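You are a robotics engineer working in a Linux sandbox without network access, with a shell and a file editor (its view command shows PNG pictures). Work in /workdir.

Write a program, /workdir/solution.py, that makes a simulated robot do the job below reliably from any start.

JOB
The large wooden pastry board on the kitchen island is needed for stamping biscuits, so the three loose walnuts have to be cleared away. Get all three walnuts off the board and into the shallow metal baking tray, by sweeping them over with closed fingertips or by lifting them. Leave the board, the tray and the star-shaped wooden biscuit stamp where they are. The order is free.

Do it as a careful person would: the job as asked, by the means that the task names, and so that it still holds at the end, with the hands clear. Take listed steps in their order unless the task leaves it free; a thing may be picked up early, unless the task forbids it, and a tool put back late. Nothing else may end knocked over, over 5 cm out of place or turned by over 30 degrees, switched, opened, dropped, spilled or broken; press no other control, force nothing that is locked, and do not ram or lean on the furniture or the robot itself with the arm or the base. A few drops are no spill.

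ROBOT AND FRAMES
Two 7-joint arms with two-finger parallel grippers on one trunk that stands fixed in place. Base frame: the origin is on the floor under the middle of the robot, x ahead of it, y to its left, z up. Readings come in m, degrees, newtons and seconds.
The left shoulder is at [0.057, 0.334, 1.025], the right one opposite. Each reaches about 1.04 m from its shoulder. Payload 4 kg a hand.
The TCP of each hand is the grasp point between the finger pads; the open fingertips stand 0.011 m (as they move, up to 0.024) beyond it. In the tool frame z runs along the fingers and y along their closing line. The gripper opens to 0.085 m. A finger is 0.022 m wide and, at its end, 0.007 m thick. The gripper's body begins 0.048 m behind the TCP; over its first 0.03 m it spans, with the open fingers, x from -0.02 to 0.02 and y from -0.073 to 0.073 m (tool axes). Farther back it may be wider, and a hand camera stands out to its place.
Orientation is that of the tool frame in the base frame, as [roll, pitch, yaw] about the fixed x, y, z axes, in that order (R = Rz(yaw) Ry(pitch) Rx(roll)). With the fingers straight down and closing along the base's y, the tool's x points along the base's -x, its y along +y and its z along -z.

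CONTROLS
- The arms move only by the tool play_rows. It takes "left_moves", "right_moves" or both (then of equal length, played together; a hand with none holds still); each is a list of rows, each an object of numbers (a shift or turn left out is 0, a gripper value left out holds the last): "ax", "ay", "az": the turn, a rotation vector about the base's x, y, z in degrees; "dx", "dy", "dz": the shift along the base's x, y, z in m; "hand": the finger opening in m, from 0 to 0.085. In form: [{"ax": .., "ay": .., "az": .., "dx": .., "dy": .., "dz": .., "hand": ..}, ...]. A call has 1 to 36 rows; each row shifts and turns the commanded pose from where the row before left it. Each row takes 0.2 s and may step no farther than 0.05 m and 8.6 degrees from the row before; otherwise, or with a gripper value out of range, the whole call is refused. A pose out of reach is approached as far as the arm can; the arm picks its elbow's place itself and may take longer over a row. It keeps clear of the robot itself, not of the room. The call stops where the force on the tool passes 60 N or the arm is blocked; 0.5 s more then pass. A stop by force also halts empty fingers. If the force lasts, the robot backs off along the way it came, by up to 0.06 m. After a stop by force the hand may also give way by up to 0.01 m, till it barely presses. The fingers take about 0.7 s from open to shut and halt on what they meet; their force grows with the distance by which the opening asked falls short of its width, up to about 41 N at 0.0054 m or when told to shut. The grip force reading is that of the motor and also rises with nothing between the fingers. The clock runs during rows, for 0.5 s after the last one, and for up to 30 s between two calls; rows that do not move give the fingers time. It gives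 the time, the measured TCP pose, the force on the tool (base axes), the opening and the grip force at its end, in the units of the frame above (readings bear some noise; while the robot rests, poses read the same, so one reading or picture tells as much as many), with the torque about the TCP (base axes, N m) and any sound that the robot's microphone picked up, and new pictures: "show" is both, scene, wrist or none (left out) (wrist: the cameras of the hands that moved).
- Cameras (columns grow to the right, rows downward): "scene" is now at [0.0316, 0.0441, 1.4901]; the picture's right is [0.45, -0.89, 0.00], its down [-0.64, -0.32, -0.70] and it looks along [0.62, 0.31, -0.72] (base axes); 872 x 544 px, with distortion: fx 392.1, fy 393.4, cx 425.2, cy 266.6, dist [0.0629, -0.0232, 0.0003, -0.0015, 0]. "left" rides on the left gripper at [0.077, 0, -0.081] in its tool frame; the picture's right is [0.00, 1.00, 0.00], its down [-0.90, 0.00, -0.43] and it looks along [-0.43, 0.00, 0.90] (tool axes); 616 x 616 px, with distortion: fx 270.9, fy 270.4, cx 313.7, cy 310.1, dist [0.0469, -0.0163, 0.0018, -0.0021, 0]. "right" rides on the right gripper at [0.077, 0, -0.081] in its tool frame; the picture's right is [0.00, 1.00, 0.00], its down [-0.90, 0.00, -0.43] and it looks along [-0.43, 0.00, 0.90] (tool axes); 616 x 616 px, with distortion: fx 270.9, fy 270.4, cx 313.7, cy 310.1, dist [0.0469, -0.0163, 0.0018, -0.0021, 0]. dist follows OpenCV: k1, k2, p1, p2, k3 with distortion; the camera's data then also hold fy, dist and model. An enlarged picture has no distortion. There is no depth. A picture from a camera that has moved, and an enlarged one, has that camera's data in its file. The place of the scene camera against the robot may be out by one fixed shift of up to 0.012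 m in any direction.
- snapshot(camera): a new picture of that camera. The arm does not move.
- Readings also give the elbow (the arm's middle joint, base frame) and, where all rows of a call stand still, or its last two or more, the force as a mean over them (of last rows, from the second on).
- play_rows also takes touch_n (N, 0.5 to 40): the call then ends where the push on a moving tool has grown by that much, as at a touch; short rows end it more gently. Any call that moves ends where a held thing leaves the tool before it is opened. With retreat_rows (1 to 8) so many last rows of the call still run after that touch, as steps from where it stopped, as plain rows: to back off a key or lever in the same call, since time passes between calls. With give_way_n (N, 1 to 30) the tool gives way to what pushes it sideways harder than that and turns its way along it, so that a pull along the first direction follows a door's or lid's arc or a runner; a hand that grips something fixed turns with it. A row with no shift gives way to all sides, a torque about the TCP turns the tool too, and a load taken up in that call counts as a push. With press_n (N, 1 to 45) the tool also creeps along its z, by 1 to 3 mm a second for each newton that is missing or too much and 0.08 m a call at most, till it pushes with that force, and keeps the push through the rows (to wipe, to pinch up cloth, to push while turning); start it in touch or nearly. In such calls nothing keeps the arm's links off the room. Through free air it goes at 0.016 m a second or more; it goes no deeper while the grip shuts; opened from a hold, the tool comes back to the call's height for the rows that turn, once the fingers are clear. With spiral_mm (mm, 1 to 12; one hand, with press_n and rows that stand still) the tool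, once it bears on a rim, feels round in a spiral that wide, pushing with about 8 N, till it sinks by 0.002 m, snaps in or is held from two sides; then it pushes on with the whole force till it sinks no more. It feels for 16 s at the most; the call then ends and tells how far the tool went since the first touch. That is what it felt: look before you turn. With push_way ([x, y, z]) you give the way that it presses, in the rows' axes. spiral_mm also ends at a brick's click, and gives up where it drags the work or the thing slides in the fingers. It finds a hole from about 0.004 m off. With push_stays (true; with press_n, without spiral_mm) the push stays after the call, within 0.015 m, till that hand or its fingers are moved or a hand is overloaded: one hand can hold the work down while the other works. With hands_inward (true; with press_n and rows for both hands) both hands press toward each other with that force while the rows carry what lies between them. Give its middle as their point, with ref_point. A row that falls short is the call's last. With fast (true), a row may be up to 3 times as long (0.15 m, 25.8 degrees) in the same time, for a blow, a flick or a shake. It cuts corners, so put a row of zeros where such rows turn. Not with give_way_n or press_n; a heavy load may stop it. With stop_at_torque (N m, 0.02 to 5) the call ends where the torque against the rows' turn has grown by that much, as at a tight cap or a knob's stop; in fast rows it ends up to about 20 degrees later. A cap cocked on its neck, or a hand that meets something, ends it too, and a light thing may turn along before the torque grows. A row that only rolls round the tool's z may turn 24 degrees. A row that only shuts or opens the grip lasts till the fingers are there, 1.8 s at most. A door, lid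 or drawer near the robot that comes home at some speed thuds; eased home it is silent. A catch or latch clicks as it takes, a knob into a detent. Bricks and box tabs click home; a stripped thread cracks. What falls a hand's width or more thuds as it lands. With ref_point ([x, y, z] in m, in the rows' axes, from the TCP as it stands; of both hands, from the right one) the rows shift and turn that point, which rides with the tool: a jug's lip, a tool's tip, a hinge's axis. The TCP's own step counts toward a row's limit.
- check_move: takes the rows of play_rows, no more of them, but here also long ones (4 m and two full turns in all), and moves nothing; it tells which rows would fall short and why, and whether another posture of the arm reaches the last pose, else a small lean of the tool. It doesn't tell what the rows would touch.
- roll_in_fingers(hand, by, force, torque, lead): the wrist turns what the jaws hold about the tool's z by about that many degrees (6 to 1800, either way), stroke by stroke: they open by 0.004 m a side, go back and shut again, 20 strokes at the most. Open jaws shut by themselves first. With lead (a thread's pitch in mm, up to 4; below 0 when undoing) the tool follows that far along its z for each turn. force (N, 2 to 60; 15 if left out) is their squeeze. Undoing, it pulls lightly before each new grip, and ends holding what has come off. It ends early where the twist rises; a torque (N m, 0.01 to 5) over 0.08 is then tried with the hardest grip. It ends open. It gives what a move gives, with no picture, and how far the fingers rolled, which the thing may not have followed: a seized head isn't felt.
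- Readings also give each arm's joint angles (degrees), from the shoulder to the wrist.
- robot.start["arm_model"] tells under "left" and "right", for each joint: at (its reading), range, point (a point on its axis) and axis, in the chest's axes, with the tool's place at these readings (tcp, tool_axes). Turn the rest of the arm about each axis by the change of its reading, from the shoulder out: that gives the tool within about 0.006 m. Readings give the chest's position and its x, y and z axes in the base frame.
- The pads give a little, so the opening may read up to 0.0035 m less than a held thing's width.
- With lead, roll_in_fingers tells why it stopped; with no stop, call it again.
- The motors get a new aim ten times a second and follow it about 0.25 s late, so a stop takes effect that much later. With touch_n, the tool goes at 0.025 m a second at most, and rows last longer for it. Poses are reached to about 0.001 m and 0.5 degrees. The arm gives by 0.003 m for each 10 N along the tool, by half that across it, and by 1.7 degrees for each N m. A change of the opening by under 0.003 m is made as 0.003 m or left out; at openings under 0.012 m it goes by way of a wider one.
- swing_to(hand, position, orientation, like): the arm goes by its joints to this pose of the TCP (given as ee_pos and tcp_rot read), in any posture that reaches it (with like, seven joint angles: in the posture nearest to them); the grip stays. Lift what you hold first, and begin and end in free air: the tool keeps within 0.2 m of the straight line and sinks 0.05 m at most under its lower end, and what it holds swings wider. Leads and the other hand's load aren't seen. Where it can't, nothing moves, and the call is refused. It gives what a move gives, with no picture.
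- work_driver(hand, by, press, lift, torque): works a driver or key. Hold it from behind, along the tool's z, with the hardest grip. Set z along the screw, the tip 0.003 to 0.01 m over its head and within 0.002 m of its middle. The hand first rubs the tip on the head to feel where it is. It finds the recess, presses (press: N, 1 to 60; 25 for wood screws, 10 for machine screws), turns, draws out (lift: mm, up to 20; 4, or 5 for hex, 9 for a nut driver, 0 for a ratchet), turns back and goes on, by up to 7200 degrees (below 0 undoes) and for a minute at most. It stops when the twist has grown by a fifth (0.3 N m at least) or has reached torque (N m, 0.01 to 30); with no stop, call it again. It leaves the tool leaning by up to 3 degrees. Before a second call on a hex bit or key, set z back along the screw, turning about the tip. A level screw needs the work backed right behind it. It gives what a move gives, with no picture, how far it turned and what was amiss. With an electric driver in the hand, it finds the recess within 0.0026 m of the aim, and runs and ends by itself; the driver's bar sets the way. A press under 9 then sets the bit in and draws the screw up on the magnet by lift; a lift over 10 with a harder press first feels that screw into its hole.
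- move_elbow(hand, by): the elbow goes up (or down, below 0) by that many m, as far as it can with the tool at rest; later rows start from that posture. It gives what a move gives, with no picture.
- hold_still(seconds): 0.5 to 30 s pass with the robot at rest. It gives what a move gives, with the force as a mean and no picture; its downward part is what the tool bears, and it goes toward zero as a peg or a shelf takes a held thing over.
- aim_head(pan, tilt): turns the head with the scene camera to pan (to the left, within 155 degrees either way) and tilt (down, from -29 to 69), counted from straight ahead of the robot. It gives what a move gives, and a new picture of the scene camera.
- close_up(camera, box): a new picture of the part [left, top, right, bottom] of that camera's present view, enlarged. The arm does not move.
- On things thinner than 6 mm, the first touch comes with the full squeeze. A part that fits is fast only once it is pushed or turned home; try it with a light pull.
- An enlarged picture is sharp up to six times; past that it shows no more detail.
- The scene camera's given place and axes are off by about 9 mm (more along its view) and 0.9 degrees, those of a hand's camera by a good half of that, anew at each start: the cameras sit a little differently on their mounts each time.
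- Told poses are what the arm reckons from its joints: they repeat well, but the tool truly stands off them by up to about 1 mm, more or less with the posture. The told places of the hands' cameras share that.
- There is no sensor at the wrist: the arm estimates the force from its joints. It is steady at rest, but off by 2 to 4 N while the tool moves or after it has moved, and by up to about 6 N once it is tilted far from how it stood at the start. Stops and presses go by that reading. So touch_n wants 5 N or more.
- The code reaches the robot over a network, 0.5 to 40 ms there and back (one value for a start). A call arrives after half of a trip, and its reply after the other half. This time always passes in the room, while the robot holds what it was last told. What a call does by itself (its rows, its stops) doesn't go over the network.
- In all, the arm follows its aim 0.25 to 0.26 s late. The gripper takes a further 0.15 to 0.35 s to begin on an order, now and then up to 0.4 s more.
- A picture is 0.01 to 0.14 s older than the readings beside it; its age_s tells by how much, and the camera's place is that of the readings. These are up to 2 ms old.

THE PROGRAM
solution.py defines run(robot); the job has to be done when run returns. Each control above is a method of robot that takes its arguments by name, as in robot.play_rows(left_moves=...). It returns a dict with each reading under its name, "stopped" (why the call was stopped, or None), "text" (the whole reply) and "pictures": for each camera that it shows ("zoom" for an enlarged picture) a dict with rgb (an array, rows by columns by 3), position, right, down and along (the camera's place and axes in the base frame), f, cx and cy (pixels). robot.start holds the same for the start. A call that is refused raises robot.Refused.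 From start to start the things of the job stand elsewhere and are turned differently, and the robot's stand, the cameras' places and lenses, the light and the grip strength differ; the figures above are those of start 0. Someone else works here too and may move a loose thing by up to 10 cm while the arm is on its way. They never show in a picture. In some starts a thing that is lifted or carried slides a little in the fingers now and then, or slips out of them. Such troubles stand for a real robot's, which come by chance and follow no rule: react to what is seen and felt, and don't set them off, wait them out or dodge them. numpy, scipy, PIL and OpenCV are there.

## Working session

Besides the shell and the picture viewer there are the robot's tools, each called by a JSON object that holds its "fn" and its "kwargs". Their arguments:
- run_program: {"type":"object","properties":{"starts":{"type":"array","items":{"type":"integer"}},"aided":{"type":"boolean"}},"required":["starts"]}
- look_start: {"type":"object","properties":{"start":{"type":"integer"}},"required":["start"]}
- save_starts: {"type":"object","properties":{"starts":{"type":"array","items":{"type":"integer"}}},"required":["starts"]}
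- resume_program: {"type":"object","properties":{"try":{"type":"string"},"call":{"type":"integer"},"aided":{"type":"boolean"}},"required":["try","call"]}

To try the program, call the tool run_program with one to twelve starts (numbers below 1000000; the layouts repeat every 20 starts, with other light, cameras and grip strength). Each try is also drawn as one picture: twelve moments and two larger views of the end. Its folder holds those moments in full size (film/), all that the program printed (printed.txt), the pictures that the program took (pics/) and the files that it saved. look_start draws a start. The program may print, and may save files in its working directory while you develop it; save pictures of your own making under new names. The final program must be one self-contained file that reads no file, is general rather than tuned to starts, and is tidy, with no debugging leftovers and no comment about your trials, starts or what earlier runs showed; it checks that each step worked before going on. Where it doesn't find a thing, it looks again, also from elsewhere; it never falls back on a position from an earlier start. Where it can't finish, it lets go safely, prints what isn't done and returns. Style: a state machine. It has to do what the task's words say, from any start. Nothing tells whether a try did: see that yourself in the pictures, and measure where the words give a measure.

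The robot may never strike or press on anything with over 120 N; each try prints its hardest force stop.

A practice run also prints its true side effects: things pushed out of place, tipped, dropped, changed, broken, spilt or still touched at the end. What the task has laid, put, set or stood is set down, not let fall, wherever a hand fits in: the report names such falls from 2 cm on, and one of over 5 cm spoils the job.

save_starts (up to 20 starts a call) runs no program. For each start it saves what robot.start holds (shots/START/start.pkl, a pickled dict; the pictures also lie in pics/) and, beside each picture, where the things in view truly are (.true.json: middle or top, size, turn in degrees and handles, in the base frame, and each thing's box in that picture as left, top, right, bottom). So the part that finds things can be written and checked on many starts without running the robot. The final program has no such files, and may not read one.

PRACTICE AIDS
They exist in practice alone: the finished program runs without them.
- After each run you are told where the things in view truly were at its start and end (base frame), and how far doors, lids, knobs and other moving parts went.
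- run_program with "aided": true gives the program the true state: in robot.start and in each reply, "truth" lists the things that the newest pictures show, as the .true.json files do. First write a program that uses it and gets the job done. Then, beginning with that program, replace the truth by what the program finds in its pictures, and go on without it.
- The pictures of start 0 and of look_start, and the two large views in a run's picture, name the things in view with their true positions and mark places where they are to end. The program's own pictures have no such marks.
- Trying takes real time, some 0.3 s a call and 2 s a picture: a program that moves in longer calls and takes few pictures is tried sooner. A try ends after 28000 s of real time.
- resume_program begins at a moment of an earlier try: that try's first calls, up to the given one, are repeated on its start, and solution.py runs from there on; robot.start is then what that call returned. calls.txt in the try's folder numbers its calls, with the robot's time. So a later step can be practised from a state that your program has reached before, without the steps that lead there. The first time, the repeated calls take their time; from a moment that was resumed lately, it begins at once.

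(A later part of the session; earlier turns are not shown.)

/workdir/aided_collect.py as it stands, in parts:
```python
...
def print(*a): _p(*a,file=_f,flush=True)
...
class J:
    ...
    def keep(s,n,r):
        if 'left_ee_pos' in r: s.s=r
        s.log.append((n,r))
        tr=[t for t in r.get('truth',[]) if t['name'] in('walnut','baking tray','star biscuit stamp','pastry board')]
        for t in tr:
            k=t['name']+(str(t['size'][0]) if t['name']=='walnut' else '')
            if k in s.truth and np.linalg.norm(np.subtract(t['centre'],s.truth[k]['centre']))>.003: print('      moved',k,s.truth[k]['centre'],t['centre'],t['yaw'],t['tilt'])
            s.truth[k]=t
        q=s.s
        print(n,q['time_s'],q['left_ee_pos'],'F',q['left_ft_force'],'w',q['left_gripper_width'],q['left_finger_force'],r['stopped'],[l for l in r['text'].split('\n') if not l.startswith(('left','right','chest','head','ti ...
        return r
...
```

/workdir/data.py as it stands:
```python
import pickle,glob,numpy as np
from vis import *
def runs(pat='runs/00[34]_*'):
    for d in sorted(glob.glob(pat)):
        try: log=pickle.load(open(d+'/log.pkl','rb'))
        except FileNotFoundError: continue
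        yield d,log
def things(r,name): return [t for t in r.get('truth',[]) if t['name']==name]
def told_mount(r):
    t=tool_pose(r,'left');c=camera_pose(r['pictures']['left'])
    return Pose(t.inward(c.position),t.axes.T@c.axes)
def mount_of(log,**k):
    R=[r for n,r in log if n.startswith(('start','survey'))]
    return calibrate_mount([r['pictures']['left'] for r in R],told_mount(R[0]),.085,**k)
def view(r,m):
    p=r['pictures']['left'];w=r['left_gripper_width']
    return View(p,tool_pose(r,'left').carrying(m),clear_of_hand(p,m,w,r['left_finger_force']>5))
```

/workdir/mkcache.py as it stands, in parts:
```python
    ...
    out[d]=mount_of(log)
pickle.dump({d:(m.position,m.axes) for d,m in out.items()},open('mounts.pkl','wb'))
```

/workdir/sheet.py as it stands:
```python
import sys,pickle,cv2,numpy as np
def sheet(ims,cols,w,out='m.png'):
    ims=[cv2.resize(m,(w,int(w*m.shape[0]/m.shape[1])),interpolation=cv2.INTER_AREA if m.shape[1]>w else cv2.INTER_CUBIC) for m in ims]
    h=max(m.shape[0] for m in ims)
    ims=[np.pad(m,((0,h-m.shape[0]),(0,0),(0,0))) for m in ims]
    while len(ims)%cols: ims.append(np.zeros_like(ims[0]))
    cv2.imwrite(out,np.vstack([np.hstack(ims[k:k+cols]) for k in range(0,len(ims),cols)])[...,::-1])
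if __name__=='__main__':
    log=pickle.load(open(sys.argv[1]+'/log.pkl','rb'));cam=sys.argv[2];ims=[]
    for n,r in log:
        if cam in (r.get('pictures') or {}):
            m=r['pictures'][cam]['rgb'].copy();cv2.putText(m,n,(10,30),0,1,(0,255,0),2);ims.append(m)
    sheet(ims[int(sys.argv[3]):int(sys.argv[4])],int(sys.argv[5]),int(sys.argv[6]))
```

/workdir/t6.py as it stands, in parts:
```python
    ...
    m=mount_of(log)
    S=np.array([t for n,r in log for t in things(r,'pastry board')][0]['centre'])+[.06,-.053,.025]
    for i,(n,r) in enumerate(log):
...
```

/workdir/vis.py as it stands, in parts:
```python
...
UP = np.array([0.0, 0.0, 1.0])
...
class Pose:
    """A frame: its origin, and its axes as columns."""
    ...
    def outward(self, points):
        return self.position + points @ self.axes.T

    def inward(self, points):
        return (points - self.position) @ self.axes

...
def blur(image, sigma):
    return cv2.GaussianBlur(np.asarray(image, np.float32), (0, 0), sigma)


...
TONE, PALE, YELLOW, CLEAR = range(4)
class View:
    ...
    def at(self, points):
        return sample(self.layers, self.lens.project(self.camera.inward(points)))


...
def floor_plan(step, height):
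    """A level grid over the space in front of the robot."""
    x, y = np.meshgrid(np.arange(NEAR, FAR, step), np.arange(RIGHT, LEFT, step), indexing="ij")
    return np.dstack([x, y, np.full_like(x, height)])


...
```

View /workdir/m.png

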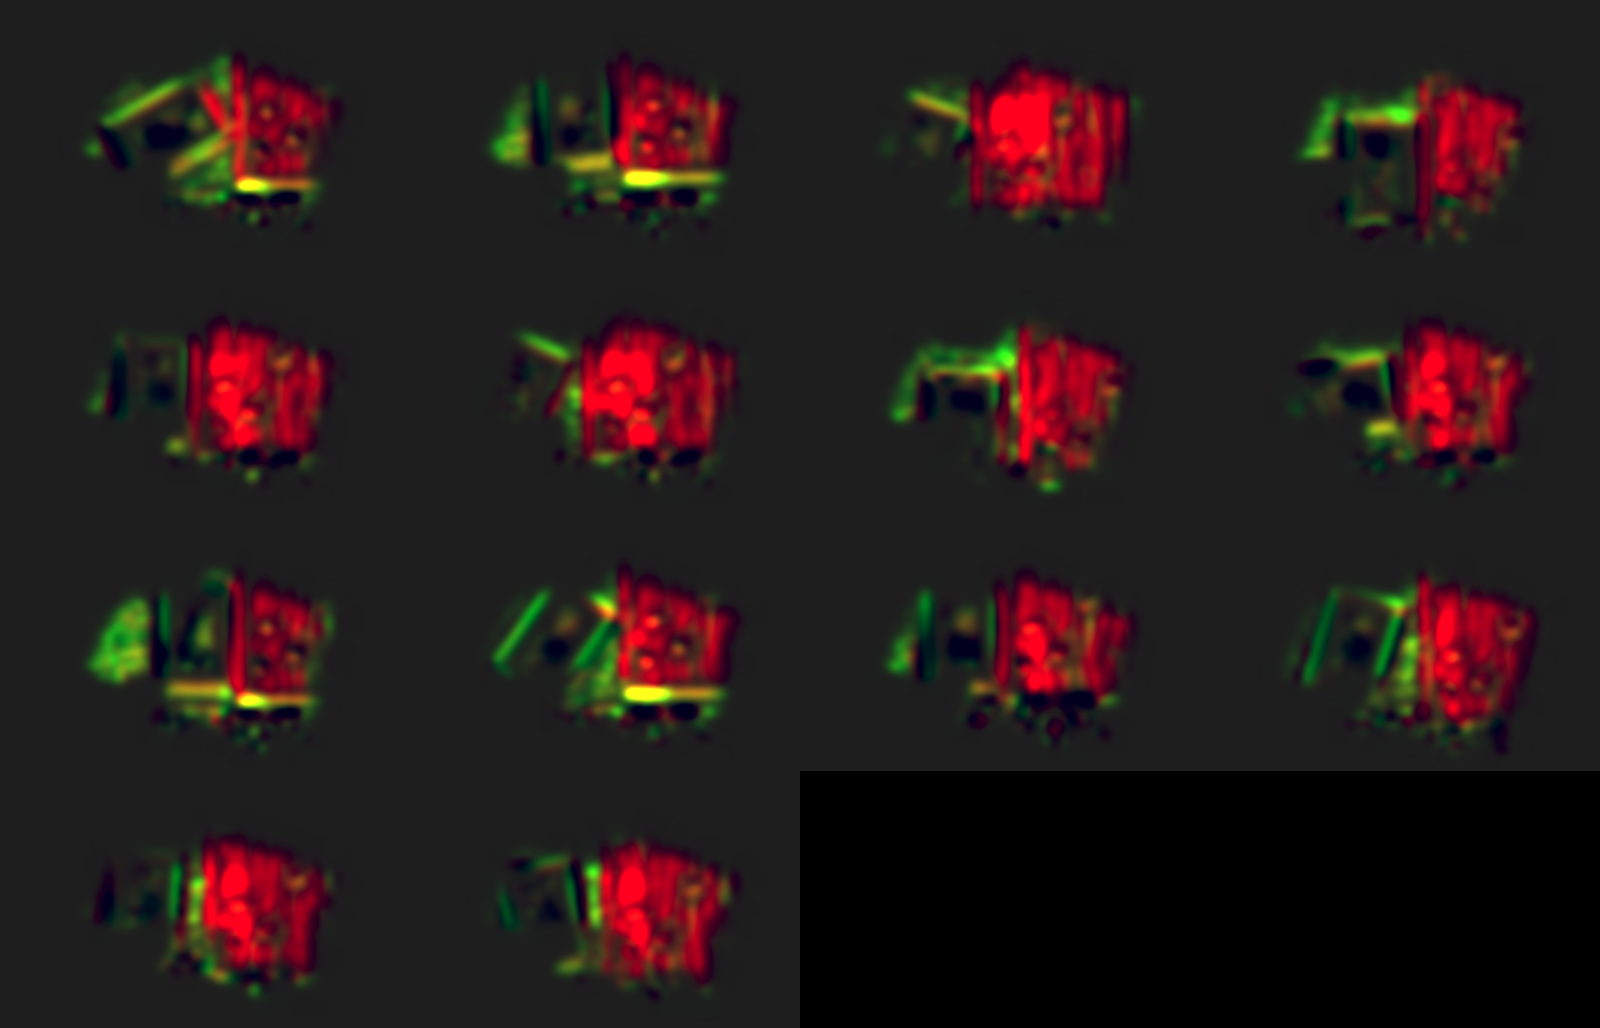

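```bash
cd /workdir && cat > vis2.py <<'EOF'
from vis import *

BOARD_SIZE = np.array([0.55, 0.49])
TRAY_SIZE = np.array([0.39, 0.27])
BOARD_THICKNESS = 0.028
TRAY_HEIGHT = 0.018
TRAY_FLOOR = 0.004


@dataclass
class Slab:
    """A level rectangle: the middle of its top, its turn in radians and its two side lengths."""
    top: np.ndarray
    yaw: float
    size: np.ndarray

    @property
    def frame(self):
        return Pose(self.top, Rotation.from_euler("z", self.yaw).as_matrix())

    def distance(self, points):
        """Distance from the outline as seen from above; below 0 inside."""
        beyond = np.abs(self.frame.inward(points)[..., :2]) - self.size / 2
        return np.linalg.norm(np.maximum(beyond, 0), axis=-1) + np.minimum(beyond.max(axis=-1), 0)

    def outline(self, margin):
        """Points along the four sides, that far outside them."""
        along, side = np.linspace(-0.45, 0.45, 40), np.full(40, 0.5)
        half = np.r_[np.c_[along, side] * (self.size + [0, 2 * margin]), np.c_[side, along] * (self.size + [2 * margin, 0])]
        return self.frame.outward(np.pad(np.r_[half, -half], ((0, 0), (0, 1))))


def agreement(views, plan):
    """How well the grain matches between the views where it lies on this plan; 1 at best."""
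    grains, seen = [], []
    for view in views:
        layers = view.at(plan)
        seen.append(cv2.erode(np.float32(layers[..., CLEAR] > 0.99), np.ones((9, 9))))
        grain = blur(layers[..., TONE], 0.7) - blur(layers[..., TONE], 2.5)
        grains.append(seen[-1] * grain / np.sqrt(blur(grain ** 2, 4) + 1e-5))
    return sum(a * b for a, b in combinations(grains, 2)) / np.maximum(sum(a * b for a, b in combinations(seen, 2)), 1)


def board_level(views):
    heights = np.arange(0.86, 1.06, 0.003)
    support = np.array([cv2.blur(agreement(views, floor_plan(0.004, h)), (60, 60)) for h in heights])
    best, row, column = np.unravel_index(support[1:-1].argmax(), support[1:-1].shape)
    below, peak, above = support[best:best + 3, row, column]
    return heights[best + 1] + 0.0015 * (below - above) / (below - 2 * peak + above), peak


def place_slab(inside, outside, plan, size):
    """The rectangle that has the most of one map within it and of the other just around it."""
    step = plan[1, 0, 0] - plan[0, 0, 0]
    span = step * np.arange(-round(size[0] * .8 / step), round(size[0] * .8 / step) + 1)
    window = np.dstack([*np.meshgrid(span, span, indexing="ij"), np.zeros((len(span), len(span)))])
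    found = []
    for yaw in np.radians(np.arange(0, 180, 3)):
        distance = Slab(np.zeros(3), yaw, size).distance(window)
        score = sum(cv2.filter2D(np.float32(evidence), -1, np.float32(part / part.sum()), borderType=cv2.BORDER_CONSTANT)
                    for evidence, part in ((inside, distance < 0), (outside, np.abs(distance - 0.015) < 0.015)))
        found.append((score.max(), Slab(plan.reshape(-1, 3)[score.argmax()], yaw, size)))
    return max(found, key=lambda pair: pair[0])


def woodiness(view, plan):
    layers = view.at(plan)
    seen = layers[..., CLEAR] > 0.99
    pale = blur(layers[..., PALE], 1)
    wood = np.percentile(pale[seen], 15)
    return np.clip((pale / wood - 0.55) / 0.2, 0, 1) * seen, seen


def find_tray(views, level):
    plan = floor_plan(0.005, level - BOARD_THICKNESS + TRAY_HEIGHT)
    wood, seen = np.sum([woodiness(view, plan) for view in views], axis=0)
    wood = wood / np.maximum(seen, 1)
    return place_slab(-2 * wood, wood, plan, TRAY_SIZE) + (wood,)
EOF
cat > u2.py <<'EOF'
from data import *
from vis2 import *
import time
from sheet import sheet
np.set_printoptions(precision=1,suppress=True,linewidth=250)
M=pickle.load(open('mounts.pkl','rb'))
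ims=[]
for d,log in runs():
    m=Pose(*M[d]);V=[view(r,m) for n,r in log if n.startswith('survey')]
    t=time.time();lv,pk=board_level(V)
    print(d[-7:],'level %.1f %.2f'%((lv-.963)*1e3,pk),round(time.time()-t,1),end=' | ')
    for pre in('survey','mid','final'):
        R=[r for n,r in log if n.startswith(pre)][:3];V=[view(r,m) for r in R]
        T=things(R[0],'baking tray')[0]
        s,tr,w=find_tray(V,lv)
        print('%.2f'%s,(tr.top-T['centre'])[:2]*1e3,'%.0f'%((np.degrees(tr.yaw)-T['yaw']+90)%180-90),end=' ')
        if pre=='survey':
            im=np.repeat((w*200).astype(np.uint8)[...,None],3,2);im[np.abs(tr.distance(floor_plan(.005,0)))<.003]=(255,0,0);ims.append(im[::-1,::-1])
    print()
sheet(ims,4,400)
EOF
python u2.py
```

```text
_start1 level -1.3 0.53 1.1 | 0.90 [1. 4.] -0 Traceback (most recent call last):
  File "/workdir/u2.py", line 14, in <module>
    T=things(R[0],'baking tray')[0]
             ~^^^
IndexError: list index out of range
```

View /workdir/m.png

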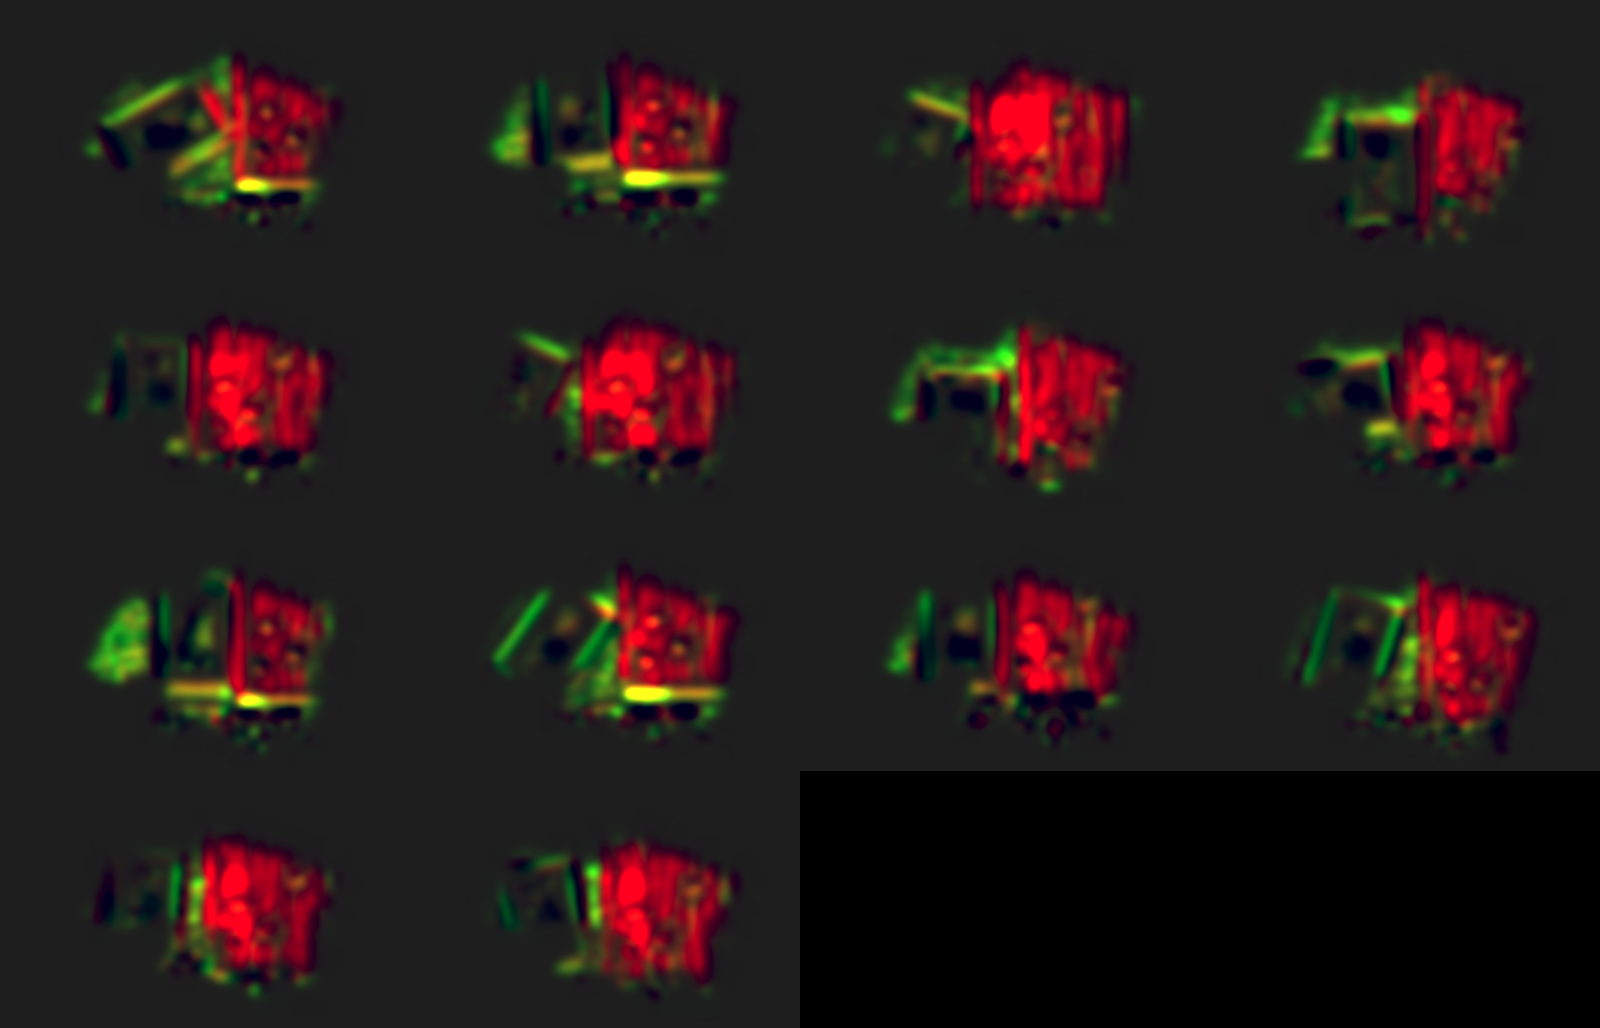

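```bash
cd /workdir && sed -i "s/        T=things(R\[0\],'baking tray')\[0\]/        if not R: continue\n        T=things(R[0],'baking tray')[0]/" u2.py && python u2.py
```

```text
_start1 level -1.3 0.53 1.1 | 0.90 [1. 4.] -0 0.86 [1. 4.] -0 
start14 level 2.2 0.58 1.1 | 0.93 [-6.  1.] 0 0.89 [-6.  1.] 0 
start19 level -0.8 0.71 1.0 | 0.62 [ 4. -2.] -1 0.59 [ 4. -2.] -1 
_start9 level 0.7 0.72 1.0 | 0.64 [5. 0.] 0 0.60 [5. 0.] 0 
start20 level -1.6 0.65 1.0 | 0.76 [5. 1.] 0 0.77 [5. 1.] 0 0.75 [4. 1.] 0 
start24 level -3.2 0.69 1.0 | 0.68 [-4.  4.] -1 0.67 [-4.  4.] -1 0.64 [-1.  2.] -1 
start27 level -0.0 0.71 1.0 | 0.62 [0. 2.] -2 0.62 [0. 2.] -2 0.50 [ 2. -2.] 2 
start33 level 0.2 0.61 1.0 | 0.90 [-1.  2.] 0 0.90 [-1.  2.] 0 0.87 [-4.  3.] 0 
start35 level -32.6 0.57 1.0 | 0.57 [26.  0.] 3 0.57 [26.  0.] 3 0.53 [24.  4.] 3 
start37 level -0.8 0.60 1.0 | 0.86 [-1.  4.] 0 0.86 [-1. -1.] 0 0.85 [0. 0.] 0 
start42 level 2.2 0.64 1.0 | 0.87 [0. 0.] 0 0.87 [0. 0.] 0 0.82 [0. 0.] 0 
start48 level -2.7 0.64 1.1 | 0.76 [3. 0.] 0 0.76 [3. 0.] 0 0.83 [3. 2.] -2 
start51 level -1.3 0.61 1.0 | 0.65 [6. 1.] 0 0.65 [6. 1.] 0 0.63 [7. 4.] 0 
start56 level 0.8 0.65 1.0 | 0.87 [2. 0.] -2 0.88 [2. 0.] -2 0.55 [7. 5.] 0 
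```

View /workdir/m.png

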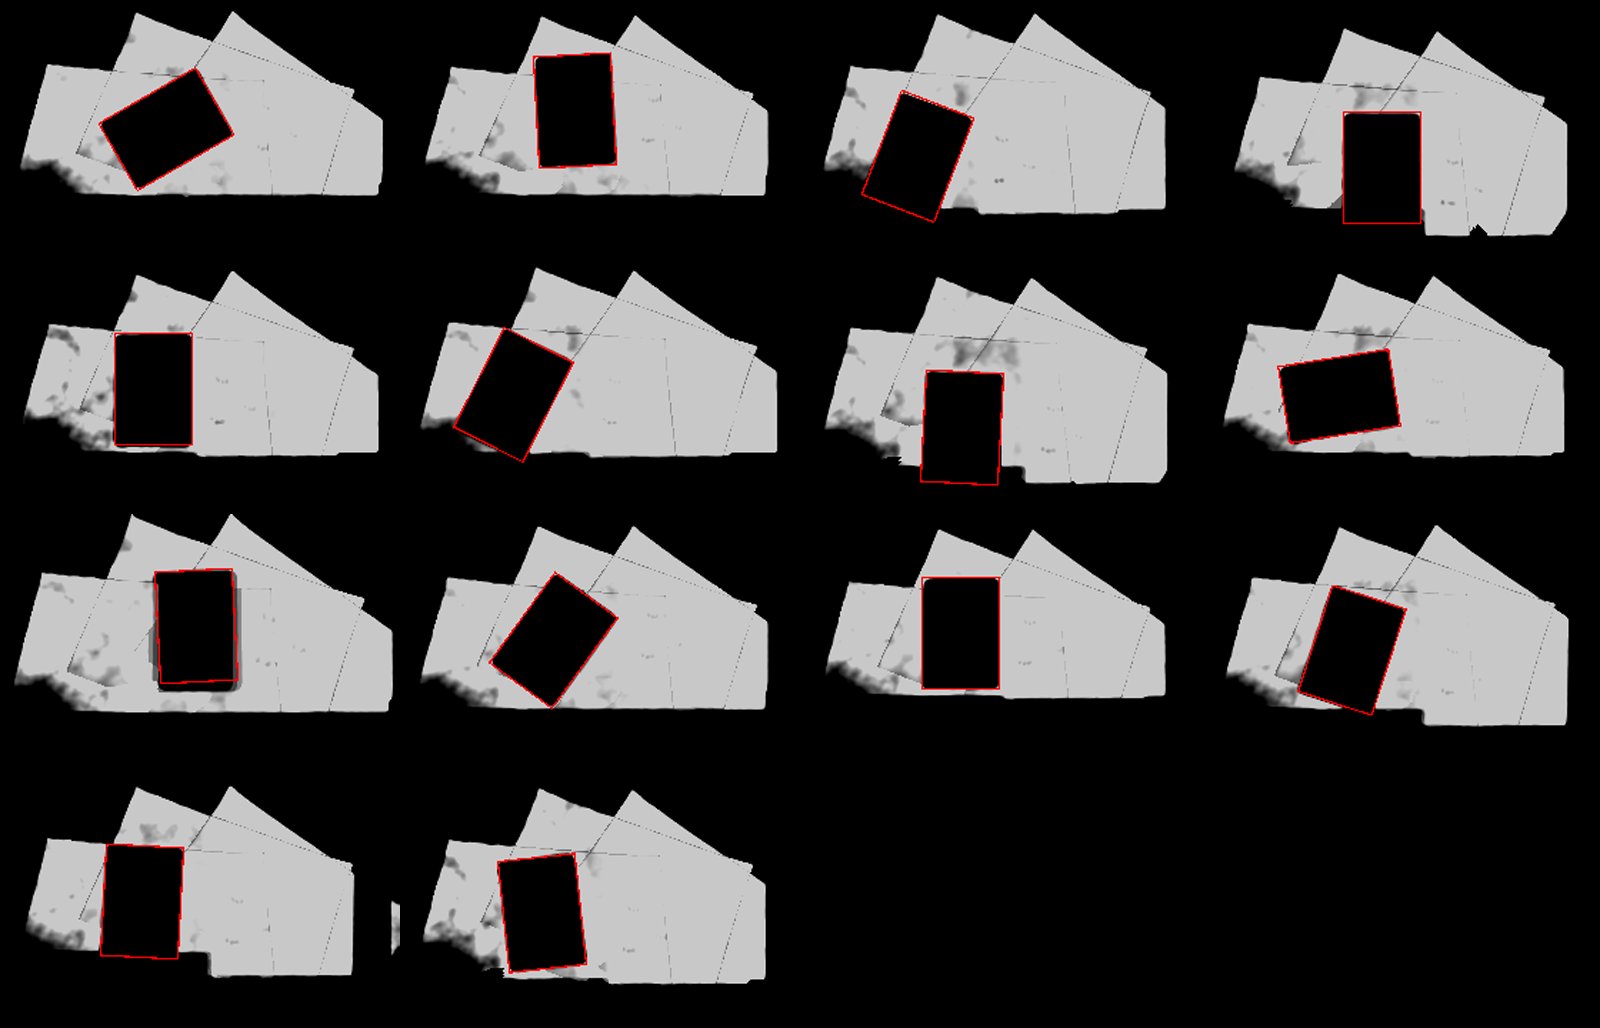

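```bash
cd /workdir && cat > u3.py <<'EOF'
from data import *
from vis2 import *
import time
from sheet import sheet
np.set_printoptions(precision=2,suppress=True,linewidth=250)
M=pickle.load(open('mounts.pkl','rb'))
ims=[]
for d,log in runs():
    m=Pose(*M[d]);V=[view(r,m) for n,r in log if n.startswith('survey')]
    heights = np.arange(0.90, 1.0, 0.004)
    print(d[-7:],np.array([cv2.blur(agreement(V, floor_plan(0.004, h)), (60, 60)).max() for h in heights]))
    P=floor_plan(.004,.963);L=[v.at(P) for v in V];k=[l[...,CLEAR]>.99 for l in L]
    B=np.array([t for n,r in log for t in things(r,'pastry board')][0]['centre'])
    ag=blur(agreement(V,P),4)
    Y=[];
    for l,kk in zip(L,k):
        y=blur(l[...,YELLOW],1);ref=np.median(y[kk&(ag>.4)])
        Y.append((y-ref)*kk)
    Y=sum(Y)/np.maximum(sum(k),1)
    im=np.repeat(np.clip(170+Y*1500,0,255).astype(np.uint8)[...,None],3,2)*(sum(k)>0)[...,None].astype(np.uint8)
    o=np.abs(Slab(B,np.pi/2,BOARD_SIZE).distance(P))<.002;o[::2]=0;o[:,::2]=0
    im[o]=(255,0,0);ims.append(im[::-1,::-1])
sheet(ims,4,400)
EOF
python u3.py
```

```text
_start1 [0.16 0.18 0.17 0.14 0.11 0.15 0.19 0.22 0.25 0.28 0.31 0.33 0.35 0.36 0.46 0.51 0.51 0.39 0.29 0.21 0.16 0.11 0.08 0.07 0.05]
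start14 [0.19 0.22 0.24 0.23 0.23 0.22 0.25 0.27 0.28 0.26 0.33 0.38 0.37 0.36 0.41 0.48 0.57 0.53 0.4  0.25 0.17 0.18 0.16 0.13 0.12]
start19 [0.12 0.13 0.15 0.13 0.12 0.13 0.15 0.17 0.19 0.21 0.22 0.26 0.3  0.33 0.51 0.66 0.69 0.5  0.3  0.14 0.08 0.05 0.06 0.07 0.05]
_start9 [0.18 0.2  0.24 0.23 0.23 0.22 0.22 0.23 0.25 0.28 0.3  0.31 0.28 0.28 0.42 0.64 0.73 0.62 0.39 0.15 0.11 0.11 0.09 0.07 0.08]
start20 [0.17 0.18 0.16 0.12 0.11 0.09 0.05 0.05 0.06 0.06 0.12 0.18 0.2  0.3  0.52 0.64 0.62 0.45 0.25 0.12 0.08 0.05 0.05 0.04 0.02]
start24 [0.1  0.09 0.11 0.14 0.12 0.1  0.11 0.13 0.15 0.16 0.17 0.19 0.26 0.46 0.6  0.7  0.57 0.38 0.18 0.11 0.08 0.05 0.06 0.06 0.05]
start27 [0.14 0.16 0.17 0.15 0.13 0.15 0.17 0.19 0.21 0.2  0.23 0.25 0.29 0.33 0.43 0.63 0.71 0.57 0.36 0.19 0.09 0.09 0.08 0.06 0.04]
start33 [0.16 0.16 0.16 0.16 0.17 0.17 0.17 0.18 0.18 0.17 0.19 0.23 0.28 0.32 0.4  0.57 0.63 0.48 0.29 0.11 0.08 0.07 0.06 0.06 0.06]
start35 [0.26 0.29 0.33 0.37 0.41 0.46 0.52 0.56 0.57 0.55 0.55 0.53 0.48 0.39 0.39 0.47 0.5  0.47 0.39 0.27 0.19 0.17 0.13 0.11 0.1 ]
start37 [0.11 0.12 0.13 0.14 0.14 0.15 0.17 0.22 0.26 0.28 0.31 0.35 0.37 0.36 0.47 0.58 0.59 0.5  0.35 0.24 0.18 0.14 0.11 0.09 0.07]
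start42 [0.18 0.19 0.16 0.1  0.11 0.12 0.13 0.14 0.14 0.16 0.24 0.26 0.22 0.24 0.35 0.46 0.62 0.58 0.38 0.18 0.08 0.07 0.04 0.03 0.02]
start48 [0.1  0.11 0.11 0.11 0.11 0.12 0.12 0.13 0.15 0.17 0.21 0.26 0.34 0.34 0.54 0.65 0.59 0.4  0.22 0.1  0.08 0.08 0.06 0.06 0.03]
start51 [0.13 0.14 0.13 0.12 0.11 0.07 0.06 0.08 0.1  0.12 0.16 0.2  0.27 0.33 0.45 0.59 0.58 0.43 0.24 0.1  0.08 0.09 0.1  0.08 0.06]
start56 [0.13 0.11 0.13 0.13 0.12 0.09 0.11 0.09 0.09 0.15 0.2  0.26 0.33 0.37 0.41 0.56 0.66 0.55 0.35 0.18 0.08 0.09 0.08 0.08 0.06]
```

View /workdir/m.png

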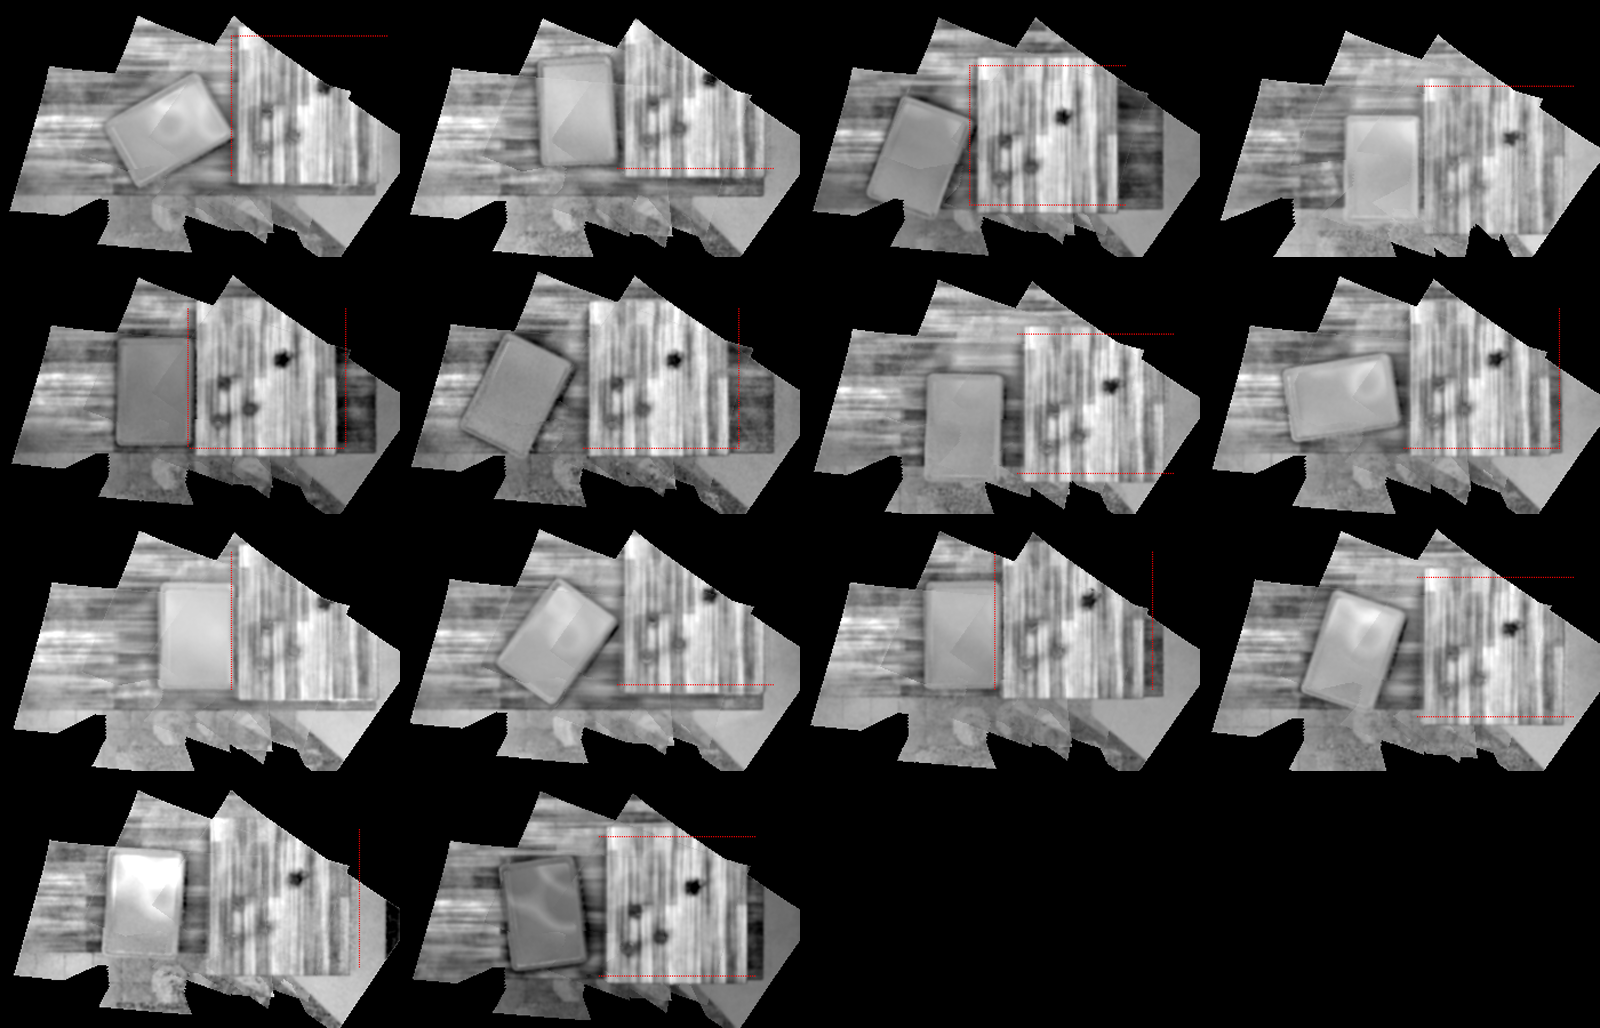

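```bash
cd /workdir && python - <<'EOF'
s=open('vis2.py').read()
a=s.index('    def outline(self, margin):');b=s.index('def agreement')
s=s[:a].rstrip()+'\n\n\n'+s[b:]
a=s.index('def board_level');b=s.index('def place_slab')
s=s[:a]+s[b:]
a=s.index('def find_tray')
s=s[:a]+'''def settle_slab(slab, views, likeness, leeway):
    """The rectangle nudged so that its sides lie where a mix of the layers falls most steeply."""
    shifts = np.arange(-leeway, leeway, 0.001)
    found = []
    for yaw in slab.yaw + np.radians(np.arange(-4, 4.1, 0.5)):
        frame = replace(slab, yaw=yaw).frame
        falls = np.zeros((2, len(shifts)))
        for axis, side, view in product((0, 1), (-1, 1), views):
            line = np.zeros((len(shifts), 40, 3))
            line[..., axis] = shifts[:, None] + side * slab.size[axis] / 2
            line[..., 1 - axis] = np.linspace(-0.45, 0.45, 40) * slab.size[1 - axis]
            inner, outer = (view.at(frame.outward(line + side * way * np.eye(3)[axis])) for way in (-0.003, 0.003))
            seen = inner[..., CLEAR] * outer[..., CLEAR] > 0.99
            falls[axis] += (np.clip((inner - outer) @ likeness, -1, 1) * seen).sum(axis=1)
        top = frame.outward(np.r_[shifts[falls.argmax(axis=1)], 0])
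        found.append((falls.max(axis=1).sum(), Slab(top, yaw, slab.size)))
    return max(found, key=lambda pair: pair[0])[1]


def find_board(views):
    """The board is the highest wide surface whose grain matches between the views."""
    heights = np.arange(0.86, 1.06, 0.004)
    support = np.array([cv2.blur(agreement(views, floor_plan(0.004, h)), (60, 60)).max() for h in heights])
    peaks = (support == ndimage.maximum_filter(support, 5)) & (support > 0.35)
    if not peaks.any():
        return None
    plan = floor_plan(0.004, heights[peaks].max())
    matching = blur(agreement(views, plan), 3)
    _, board = place_slab(np.clip(matching, -1, 0.4), -0.2 * matching, plan, BOARD_SIZE)
    c0=board
    board = settle_slab(board, views, LK, 0.08)
    inside = board.distance(plan) < -0.02
    lifts = np.arange(-0.008, 0.008, 0.0005)
    lift = max(lifts, key=lambda lift: agreement(views, plan + lift * UP)[inside].sum())
    return replace(board, top=board.top + lift * UP),c0

LK=np.array([0,0,15,0])

def find_tray(views, level):
    plan = floor_plan(0.005, level - BOARD_THICKNESS + TRAY_HEIGHT)
    wood, seen = np.sum([woodiness(view, plan) for view in views], axis=0)
    wood = wood / np.maximum(seen, 1)
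    score, tray = place_slab(-2 * wood, wood, plan, TRAY_SIZE)
    return score, settle_slab(tray, views, np.array([0,1.5,0,0]), 0.015)
'''
open('vis2.py','w').write(s)
EOF
cat > u2.py <<'EOF'
from data import *
from vis2 import *
import vis2
import time
from sheet import sheet
np.set_printoptions(precision=1,suppress=True,linewidth=250)
M=pickle.load(open('mounts.pkl','rb'))
def err(s,T): return '%s %.1f'%(np.round((s.top-T['centre'])[:2]*1e3),(np.degrees(s.yaw)-T['yaw']+90)%180-90)
for d,log in runs():
    m=Pose(*M[d]);V=[view(r,m) for n,r in log if n.startswith('survey')]
    B=[t for n,r in log for t in things(r,'pastry board')][0]
    t=time.time();b,c0=find_board(V);lv=b.top[2]
    print(d[-7:],'level %.1f'%((lv-.963)*1e3),err(c0,B),err(b,B),round(time.time()-t,1),end=' | ')
    for pre in('survey','final'):
        R=[r for n,r in log if n.startswith(pre)][:3];V=[view(r,m) for r in R]
        T=things(R[0],'baking tray')[0]
        t=time.time();s,tr=find_tray(V,lv)
        print('%.2f'%s,err(tr,T),end=' ')
    print(round(time.time()-t,1))
print(B,T)
EOF
python u2.py
```

```text
_start1 level -1.5 [-63. 213.] 3.0 [-28. 213.] -1.0 2.4 | 0.90 [1. 3.] -0.5 0.86 [1. 3.] -0.5 0.5
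start14 level 0.0 [-131.  175.] 27.0 [-116.  175.] 28.0 2.5 | 0.92 [-2. -1.] 0.0 0.89 [-2. -2.] 0.0 0.5
start19 level -1.0 [-29.  10.] -6.0 [-27. -28.] -2.0 2.4 | 0.62 [-2. -1.] -0.5 0.59 [-2. -1.] -0.5 0.5
_start9 level -1.5 [ 42. 159.] -57.0 [-38. 188.] -59.5 2.5 | 0.64 [-1.  2.] 0.0 0.61 [-2.  2.] 0.0 0.5
start20 level -2.5 [-23.  68.] 3.0 [-28.  31.] 0.0 2.3 | 0.76 [-1.  1.] 0.0 0.75 [-2.  3.] 0.0 0.5
start24 level -3.0 [-27.  14.] 3.0 [-28. -26.] 0.0 2.6 | 0.68 [-4.  3.] 0.0 0.64 [-4.  3.] 0.0 0.5
start27 level -1.0 [ 24. 155.] -60.0 [-28. 192.] -60.0 2.4 | 0.62 [-3. -1.] 0.0 0.50 [-2.  1.] -0.5 0.5
start33 level -1.5 [-71. 126.] -9.0 [ -2. 197.] -7.0 2.3 | 0.90 [-3.  2.] 0.0 0.86 [-4.  1.] 0.0 0.6
start35 level 0.5 [-68. 221.] 3.0 [-34. 247.] 0.0 2.4 | 0.90 [-3. -1.] 0.0 0.87 [-4.  0.] 0.0 0.5
start37 level -2.5 [-79. 159.] 6.0 [-40. 198.] 2.0 2.4 | 0.85 [-1.  1.] 0.0 0.84 [-1.  1.] 0.0 0.5
start42 level 1.0 [-41. 116.] 15.0 [-73. 139.] 18.0 2.4 | 0.87 [-2. -1.] 0.5 0.82 [-1.  1.] 0.0 0.5
start48 level -3.5 [-40. 155.] 63.0 [-33.  78.] 67.0 2.4 | 0.75 [2. 3.] 0.0 0.83 [1. 3.] 0.0 0.5
start51 level -2.5 [-65. 105.] -15.0 [-41. 156.] -19.0 2.4 | 0.65 [2. 3.] -0.5 0.62 [2. 3.] 0.0 0.5
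start56 level 0.0 [-37.  92.] -12.0 [-23.  13.] -12.5 2.4 | 0.87 [ 2. -1.] -0.5 0.55 [1. 3.] -0.5 0.5
{'name': 'pastry board', 'centre': [0.675, -0.172, 0.949], 'size': [0.49, 0.55, 0.028], 'yaw': -90.0, 'tilt': 0, 'foot_top_z': [0.935, 0.963]} {'name': 'baking tray', 'centre': [0.533, 0.115, 0.944], 'size': [0.39, 0.27, 0.018], 'yaw': 0.0, 'tilt': 0, 'foot_top_z': [0.935, 0.953]}
```

```bash
cd /workdir && python - <<'EOF'
s=open('vis2.py').read()
a=s.index('def agreement');b=s.index('def place_slab')
s=s[:a]+'''def agreement(views, plan):
    """Above 0 where the views' grain matches on this plan, below 0 where it doesn't, 0 where unseen."""
    grains, seen = [], []
    for view in views:
        layers = view.at(plan)
        seen.append(cv2.erode(np.float32(layers[..., CLEAR] > 0.99), np.ones((9, 9))))
        grain = blur(layers[..., TONE], 0.7) - blur(layers[..., TONE], 2.5)
        grains.append(seen[-1] * grain / np.sqrt(blur(grain ** 2, 4) + 1e-5))
    pairs = sum(a * b for a, b in combinations(seen, 2))
    return (sum(a * b for a, b in combinations(grains, 2)) - 0.25 * pairs) / np.maximum(pairs, 1)


'''+s[b:]
s=s.replace("support > 0.35","support > 0.12")
s=s.replace('''    matching = blur(agreement(views, plan), 3)
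    _, board = place_slab(np.clip(matching, -1, 0.4), -0.2 * matching, plan, BOARD_SIZE)
''','''    matching = np.clip(blur(agreement(views, plan), 3), -0.2, 0.2)
    _, board = place_slab(matching, -0.2 * matching, plan, BOARD_SIZE)
''')
s=s.replace("def settle_slab(slab, views, likeness, leeway):","def settle_slab(slab, views, likeness, leeway, turns=(0,)):")
s=s.replace("for yaw in slab.yaw + np.radians(np.arange(-4, 4.1, 0.5)):","for yaw in slab.yaw + np.radians(np.add.outer(turns,np.arange(-4, 4.1, 0.5)).ravel()):")
s=s.replace("LK, 0.08)","LK, 0.06,(0,90))")
open('vis2.py','w').write(s)
EOF
sed -i "s/B=\[t for n,r in log for t in things(r,'pastry board')\]\[0\]/B=dict([t for n,r in log for t in things(r,'pastry board')][0],yaw=0)/" u2.py; python u2.py
```

```text
_start1 level -0.5 [-35.  49.] -69.0 [-75.  -0.] 25.0 2.4 | 0.90 [1. 2.] -0.5 0.87 [1. 2.] -0.5 0.5
start14 level 2.0 [-31.  15.] 0.0 [-3. -0.] -0.5 2.4 | 0.93 [-3. -2.] 0.0 0.89 [-3. -2.] 0.0 0.5
start19 level -0.5 [-21.   2.] -87.0 [5. 1.] 0.0 2.3 | 0.62 [-2. -1.] -0.5 0.59 [-2. -1.] -0.5 0.5
_start9 level 0.5 [106. -73.] -90.0 [115. -27.] -90.0 2.3 | 0.64 [-2.  1.] 0.0 0.60 [-2.  1.] 0.0 0.5
start20 level -1.0 [25. 36.] 0.0 [2. 2.] 0.0 2.5 | 0.76 [-2.  1.] 0.0 0.75 [-2.  3.] 0.0 0.5
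start24 level -3.0 [-35.   6.] -87.0 [3. 4.] 0.0 2.4 | 0.68 [-4.  3.] 0.0 0.64 [-4.  3.] 0.0 0.5
start27 level 0.0 [-76.  31.] 60.0 [-70.  34.] -29.5 2.4 | 0.62 [-3. -1.] 0.0 0.50 [-3.  1.] -0.5 0.5
start33 level 0.0 [ -3. -18.] 87.0 [4. 2.] 0.0 2.3 | 0.90 [-4.  1.] 0.0 0.87 [-5.  1.] 0.5 0.5
start35 level 2.0 [-20. -51.] 3.0 [-34. -27.] -90.0 2.2 | 0.91 [-3. -1.] 0.0 0.88 [-4.  0.] 0.0 0.4
start37 level -0.5 [-27.  19.] 0.0 [-33. -29.] -90.0 2.2 | 0.86 [-1.  0.] 0.0 0.85 [-1. -0.] 0.0 0.5
start42 level 2.0 [ 27. -48.] 0.0 [5. 1.] 0.0 2.3 | 0.87 [-1. -1.] 0.0 0.82 [-1.  1.] 0.0 0.5
start48 level -2.5 [-28.  -9.] -87.0 [5. 3.] 0.0 2.3 | 0.76 [2. 3.] 0.0 0.84 [1. 3.] 0.0 0.5
start51 level -2.0 [27. 93.] -15.0 [-33.  70.] -16.0 2.4 | 0.65 [2. 2.] -1.0 0.62 [2. 3.] -0.5 0.5
start56 level 0.5 [-33.  -8.] -90.0 [8. 1.] 0.0 2.4 | 0.87 [ 2. -1.] -0.5 0.55 [1. 3.] -0.5 0.5
{'name': 'pastry board', 'centre': [0.675, -0.172, 0.949], 'size': [0.49, 0.55, 0.028], 'yaw': 0, 'tilt': 0, 'foot_top_z': [0.935, 0.963]} {'name': 'baking tray', 'centre': [0.533, 0.115, 0.944], 'size': [0.39, 0.27, 0.018], 'yaw': 0.0, 'tilt': 0, 'foot_top_z': [0.935, 0.953]}
```

```bash
cd /workdir && python - <<'EOF'
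s=open('vis2.py').read()
s=s.replace("def place_slab(inside, outside, plan, size):","def place_slab(inside, outside, plan, size, yaws):")
s=s.replace("for yaw in np.radians(np.arange(0, 180, 3)):","for yaw in yaws:")
s=s.replace("plan, TRAY_SIZE)","plan, TRAY_SIZE, np.radians(np.arange(0, 180, 3)))")
s=s.replace("plan, BOARD_SIZE)","plan, BOARD_SIZE, [grain_direction(views, plan, matching > 0.15)])")
s=s.replace("LK, 0.06,(0,90))","LK, 0.07)")
s=s.replace("def place_slab",'''def grain_direction(views, plan, region):
    """The yaw along which the wood's grain runs in this part of the plan."""
    doubled = 0
    for view in views:
        layers = view.at(plan)
        along_x, along_y = np.gradient(blur(layers[..., TONE], 1))
        seen = ndimage.binary_erosion(layers[..., CLEAR] > 0.99, iterations=4)
        doubled += np.exp(2j * np.arctan2(along_y, along_x))[region & seen].sum()
    return np.angle(-doubled) / 2


def place_slab''')
open('vis2.py','w').write(s)
EOF
python u2.py
```

```text
_start1 level -1.0 [-35.  85.] -11.0 [-23.  13.] -7.5 1.4 | 0.90 [1. 2.] -0.5 0.86 [1. 2.] -0.5 0.4
start14 level 2.0 [-39.  15.] -4.6 [-3.  1.] -0.6 1.4 | 0.93 [-3. -2.] 0.0 0.89 [-3. -2.] 0.0 0.4
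start19 level -0.5 [-13.  42.] 0.2 [5. 1.] 0.2 1.5 | 0.62 [-2. -1.] -0.5 0.59 [-2. -1.] -0.5 0.5
_start9 level 0.5 [134. -45.] -0.5 [151.   3.] -0.5 1.5 | 0.64 [-2.  1.] 0.0 0.60 [-2.  1.] 0.0 0.5
start20 level -1.0 [29. 36.] -0.8 [2. 2.] 0.2 1.6 | 0.76 [-2.  1.] 0.0 0.75 [-2.  3.] 0.0 0.5
start24 level -3.0 [25. 42.] -1.3 [3. 5.] 0.2 1.6 | 0.68 [-4.  3.] 0.0 0.64 [-4.  3.] 0.0 0.5
start27 level 0.5 [-44.  19.] -0.7 [4. 0.] 0.3 1.6 | 0.62 [-3. -1.] 0.0 0.50 [-3.  1.] -0.5 0.5
start33 level 0.0 [29. 10.] -1.8 [4. 3.] 0.2 1.6 | 0.90 [-4.  1.] 0.0 0.87 [-5.  1.] 0.5 0.5
start35 level 2.0 [-36. -47.] -3.4 [-4.  3.] 0.1 1.5 | 0.91 [-3. -1.] 0.0 0.88 [-4.  0.] 0.0 0.5
start37 level -0.5 [-27.  19.] 0.5 [-3.  3.] -0.5 1.5 | 0.86 [-1.  0.] 0.0 0.85 [-1. -0.] 0.0 0.5
start42 level 2.0 [ 27. -48.] -0.9 [4. 1.] 0.1 1.5 | 0.87 [-1. -1.] 0.0 0.82 [-1.  1.] 0.0 0.5
start48 level -2.5 [40. 23.] -1.1 [5. 3.] -0.1 1.5 | 0.76 [2. 3.] 0.0 0.84 [1. 3.] 0.0 0.5
start51 level -2.0 [ 43. 117.] -0.9 [ 6. 74.] -0.4 1.5 | 0.65 [2. 2.] -1.0 0.62 [2. 3.] -0.5 0.5
start56 level 0.5 [-69.  20.] -1.1 [-0.  1.] -0.6 1.5 | 0.87 [ 2. -1.] -0.5 0.55 [1. 3.] -0.5 0.5
{'name': 'pastry board', 'centre': [0.675, -0.172, 0.949], 'size': [0.49, 0.55, 0.028], 'yaw': 0, 'tilt': 0, 'foot_top_z': [0.935, 0.963]} {'name': 'baking tray', 'centre': [0.533, 0.115, 0.944], 'size': [0.39, 0.27, 0.018], 'yaw': 0.0, 'tilt': 0, 'foot_top_z': [0.935, 0.953]}
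```

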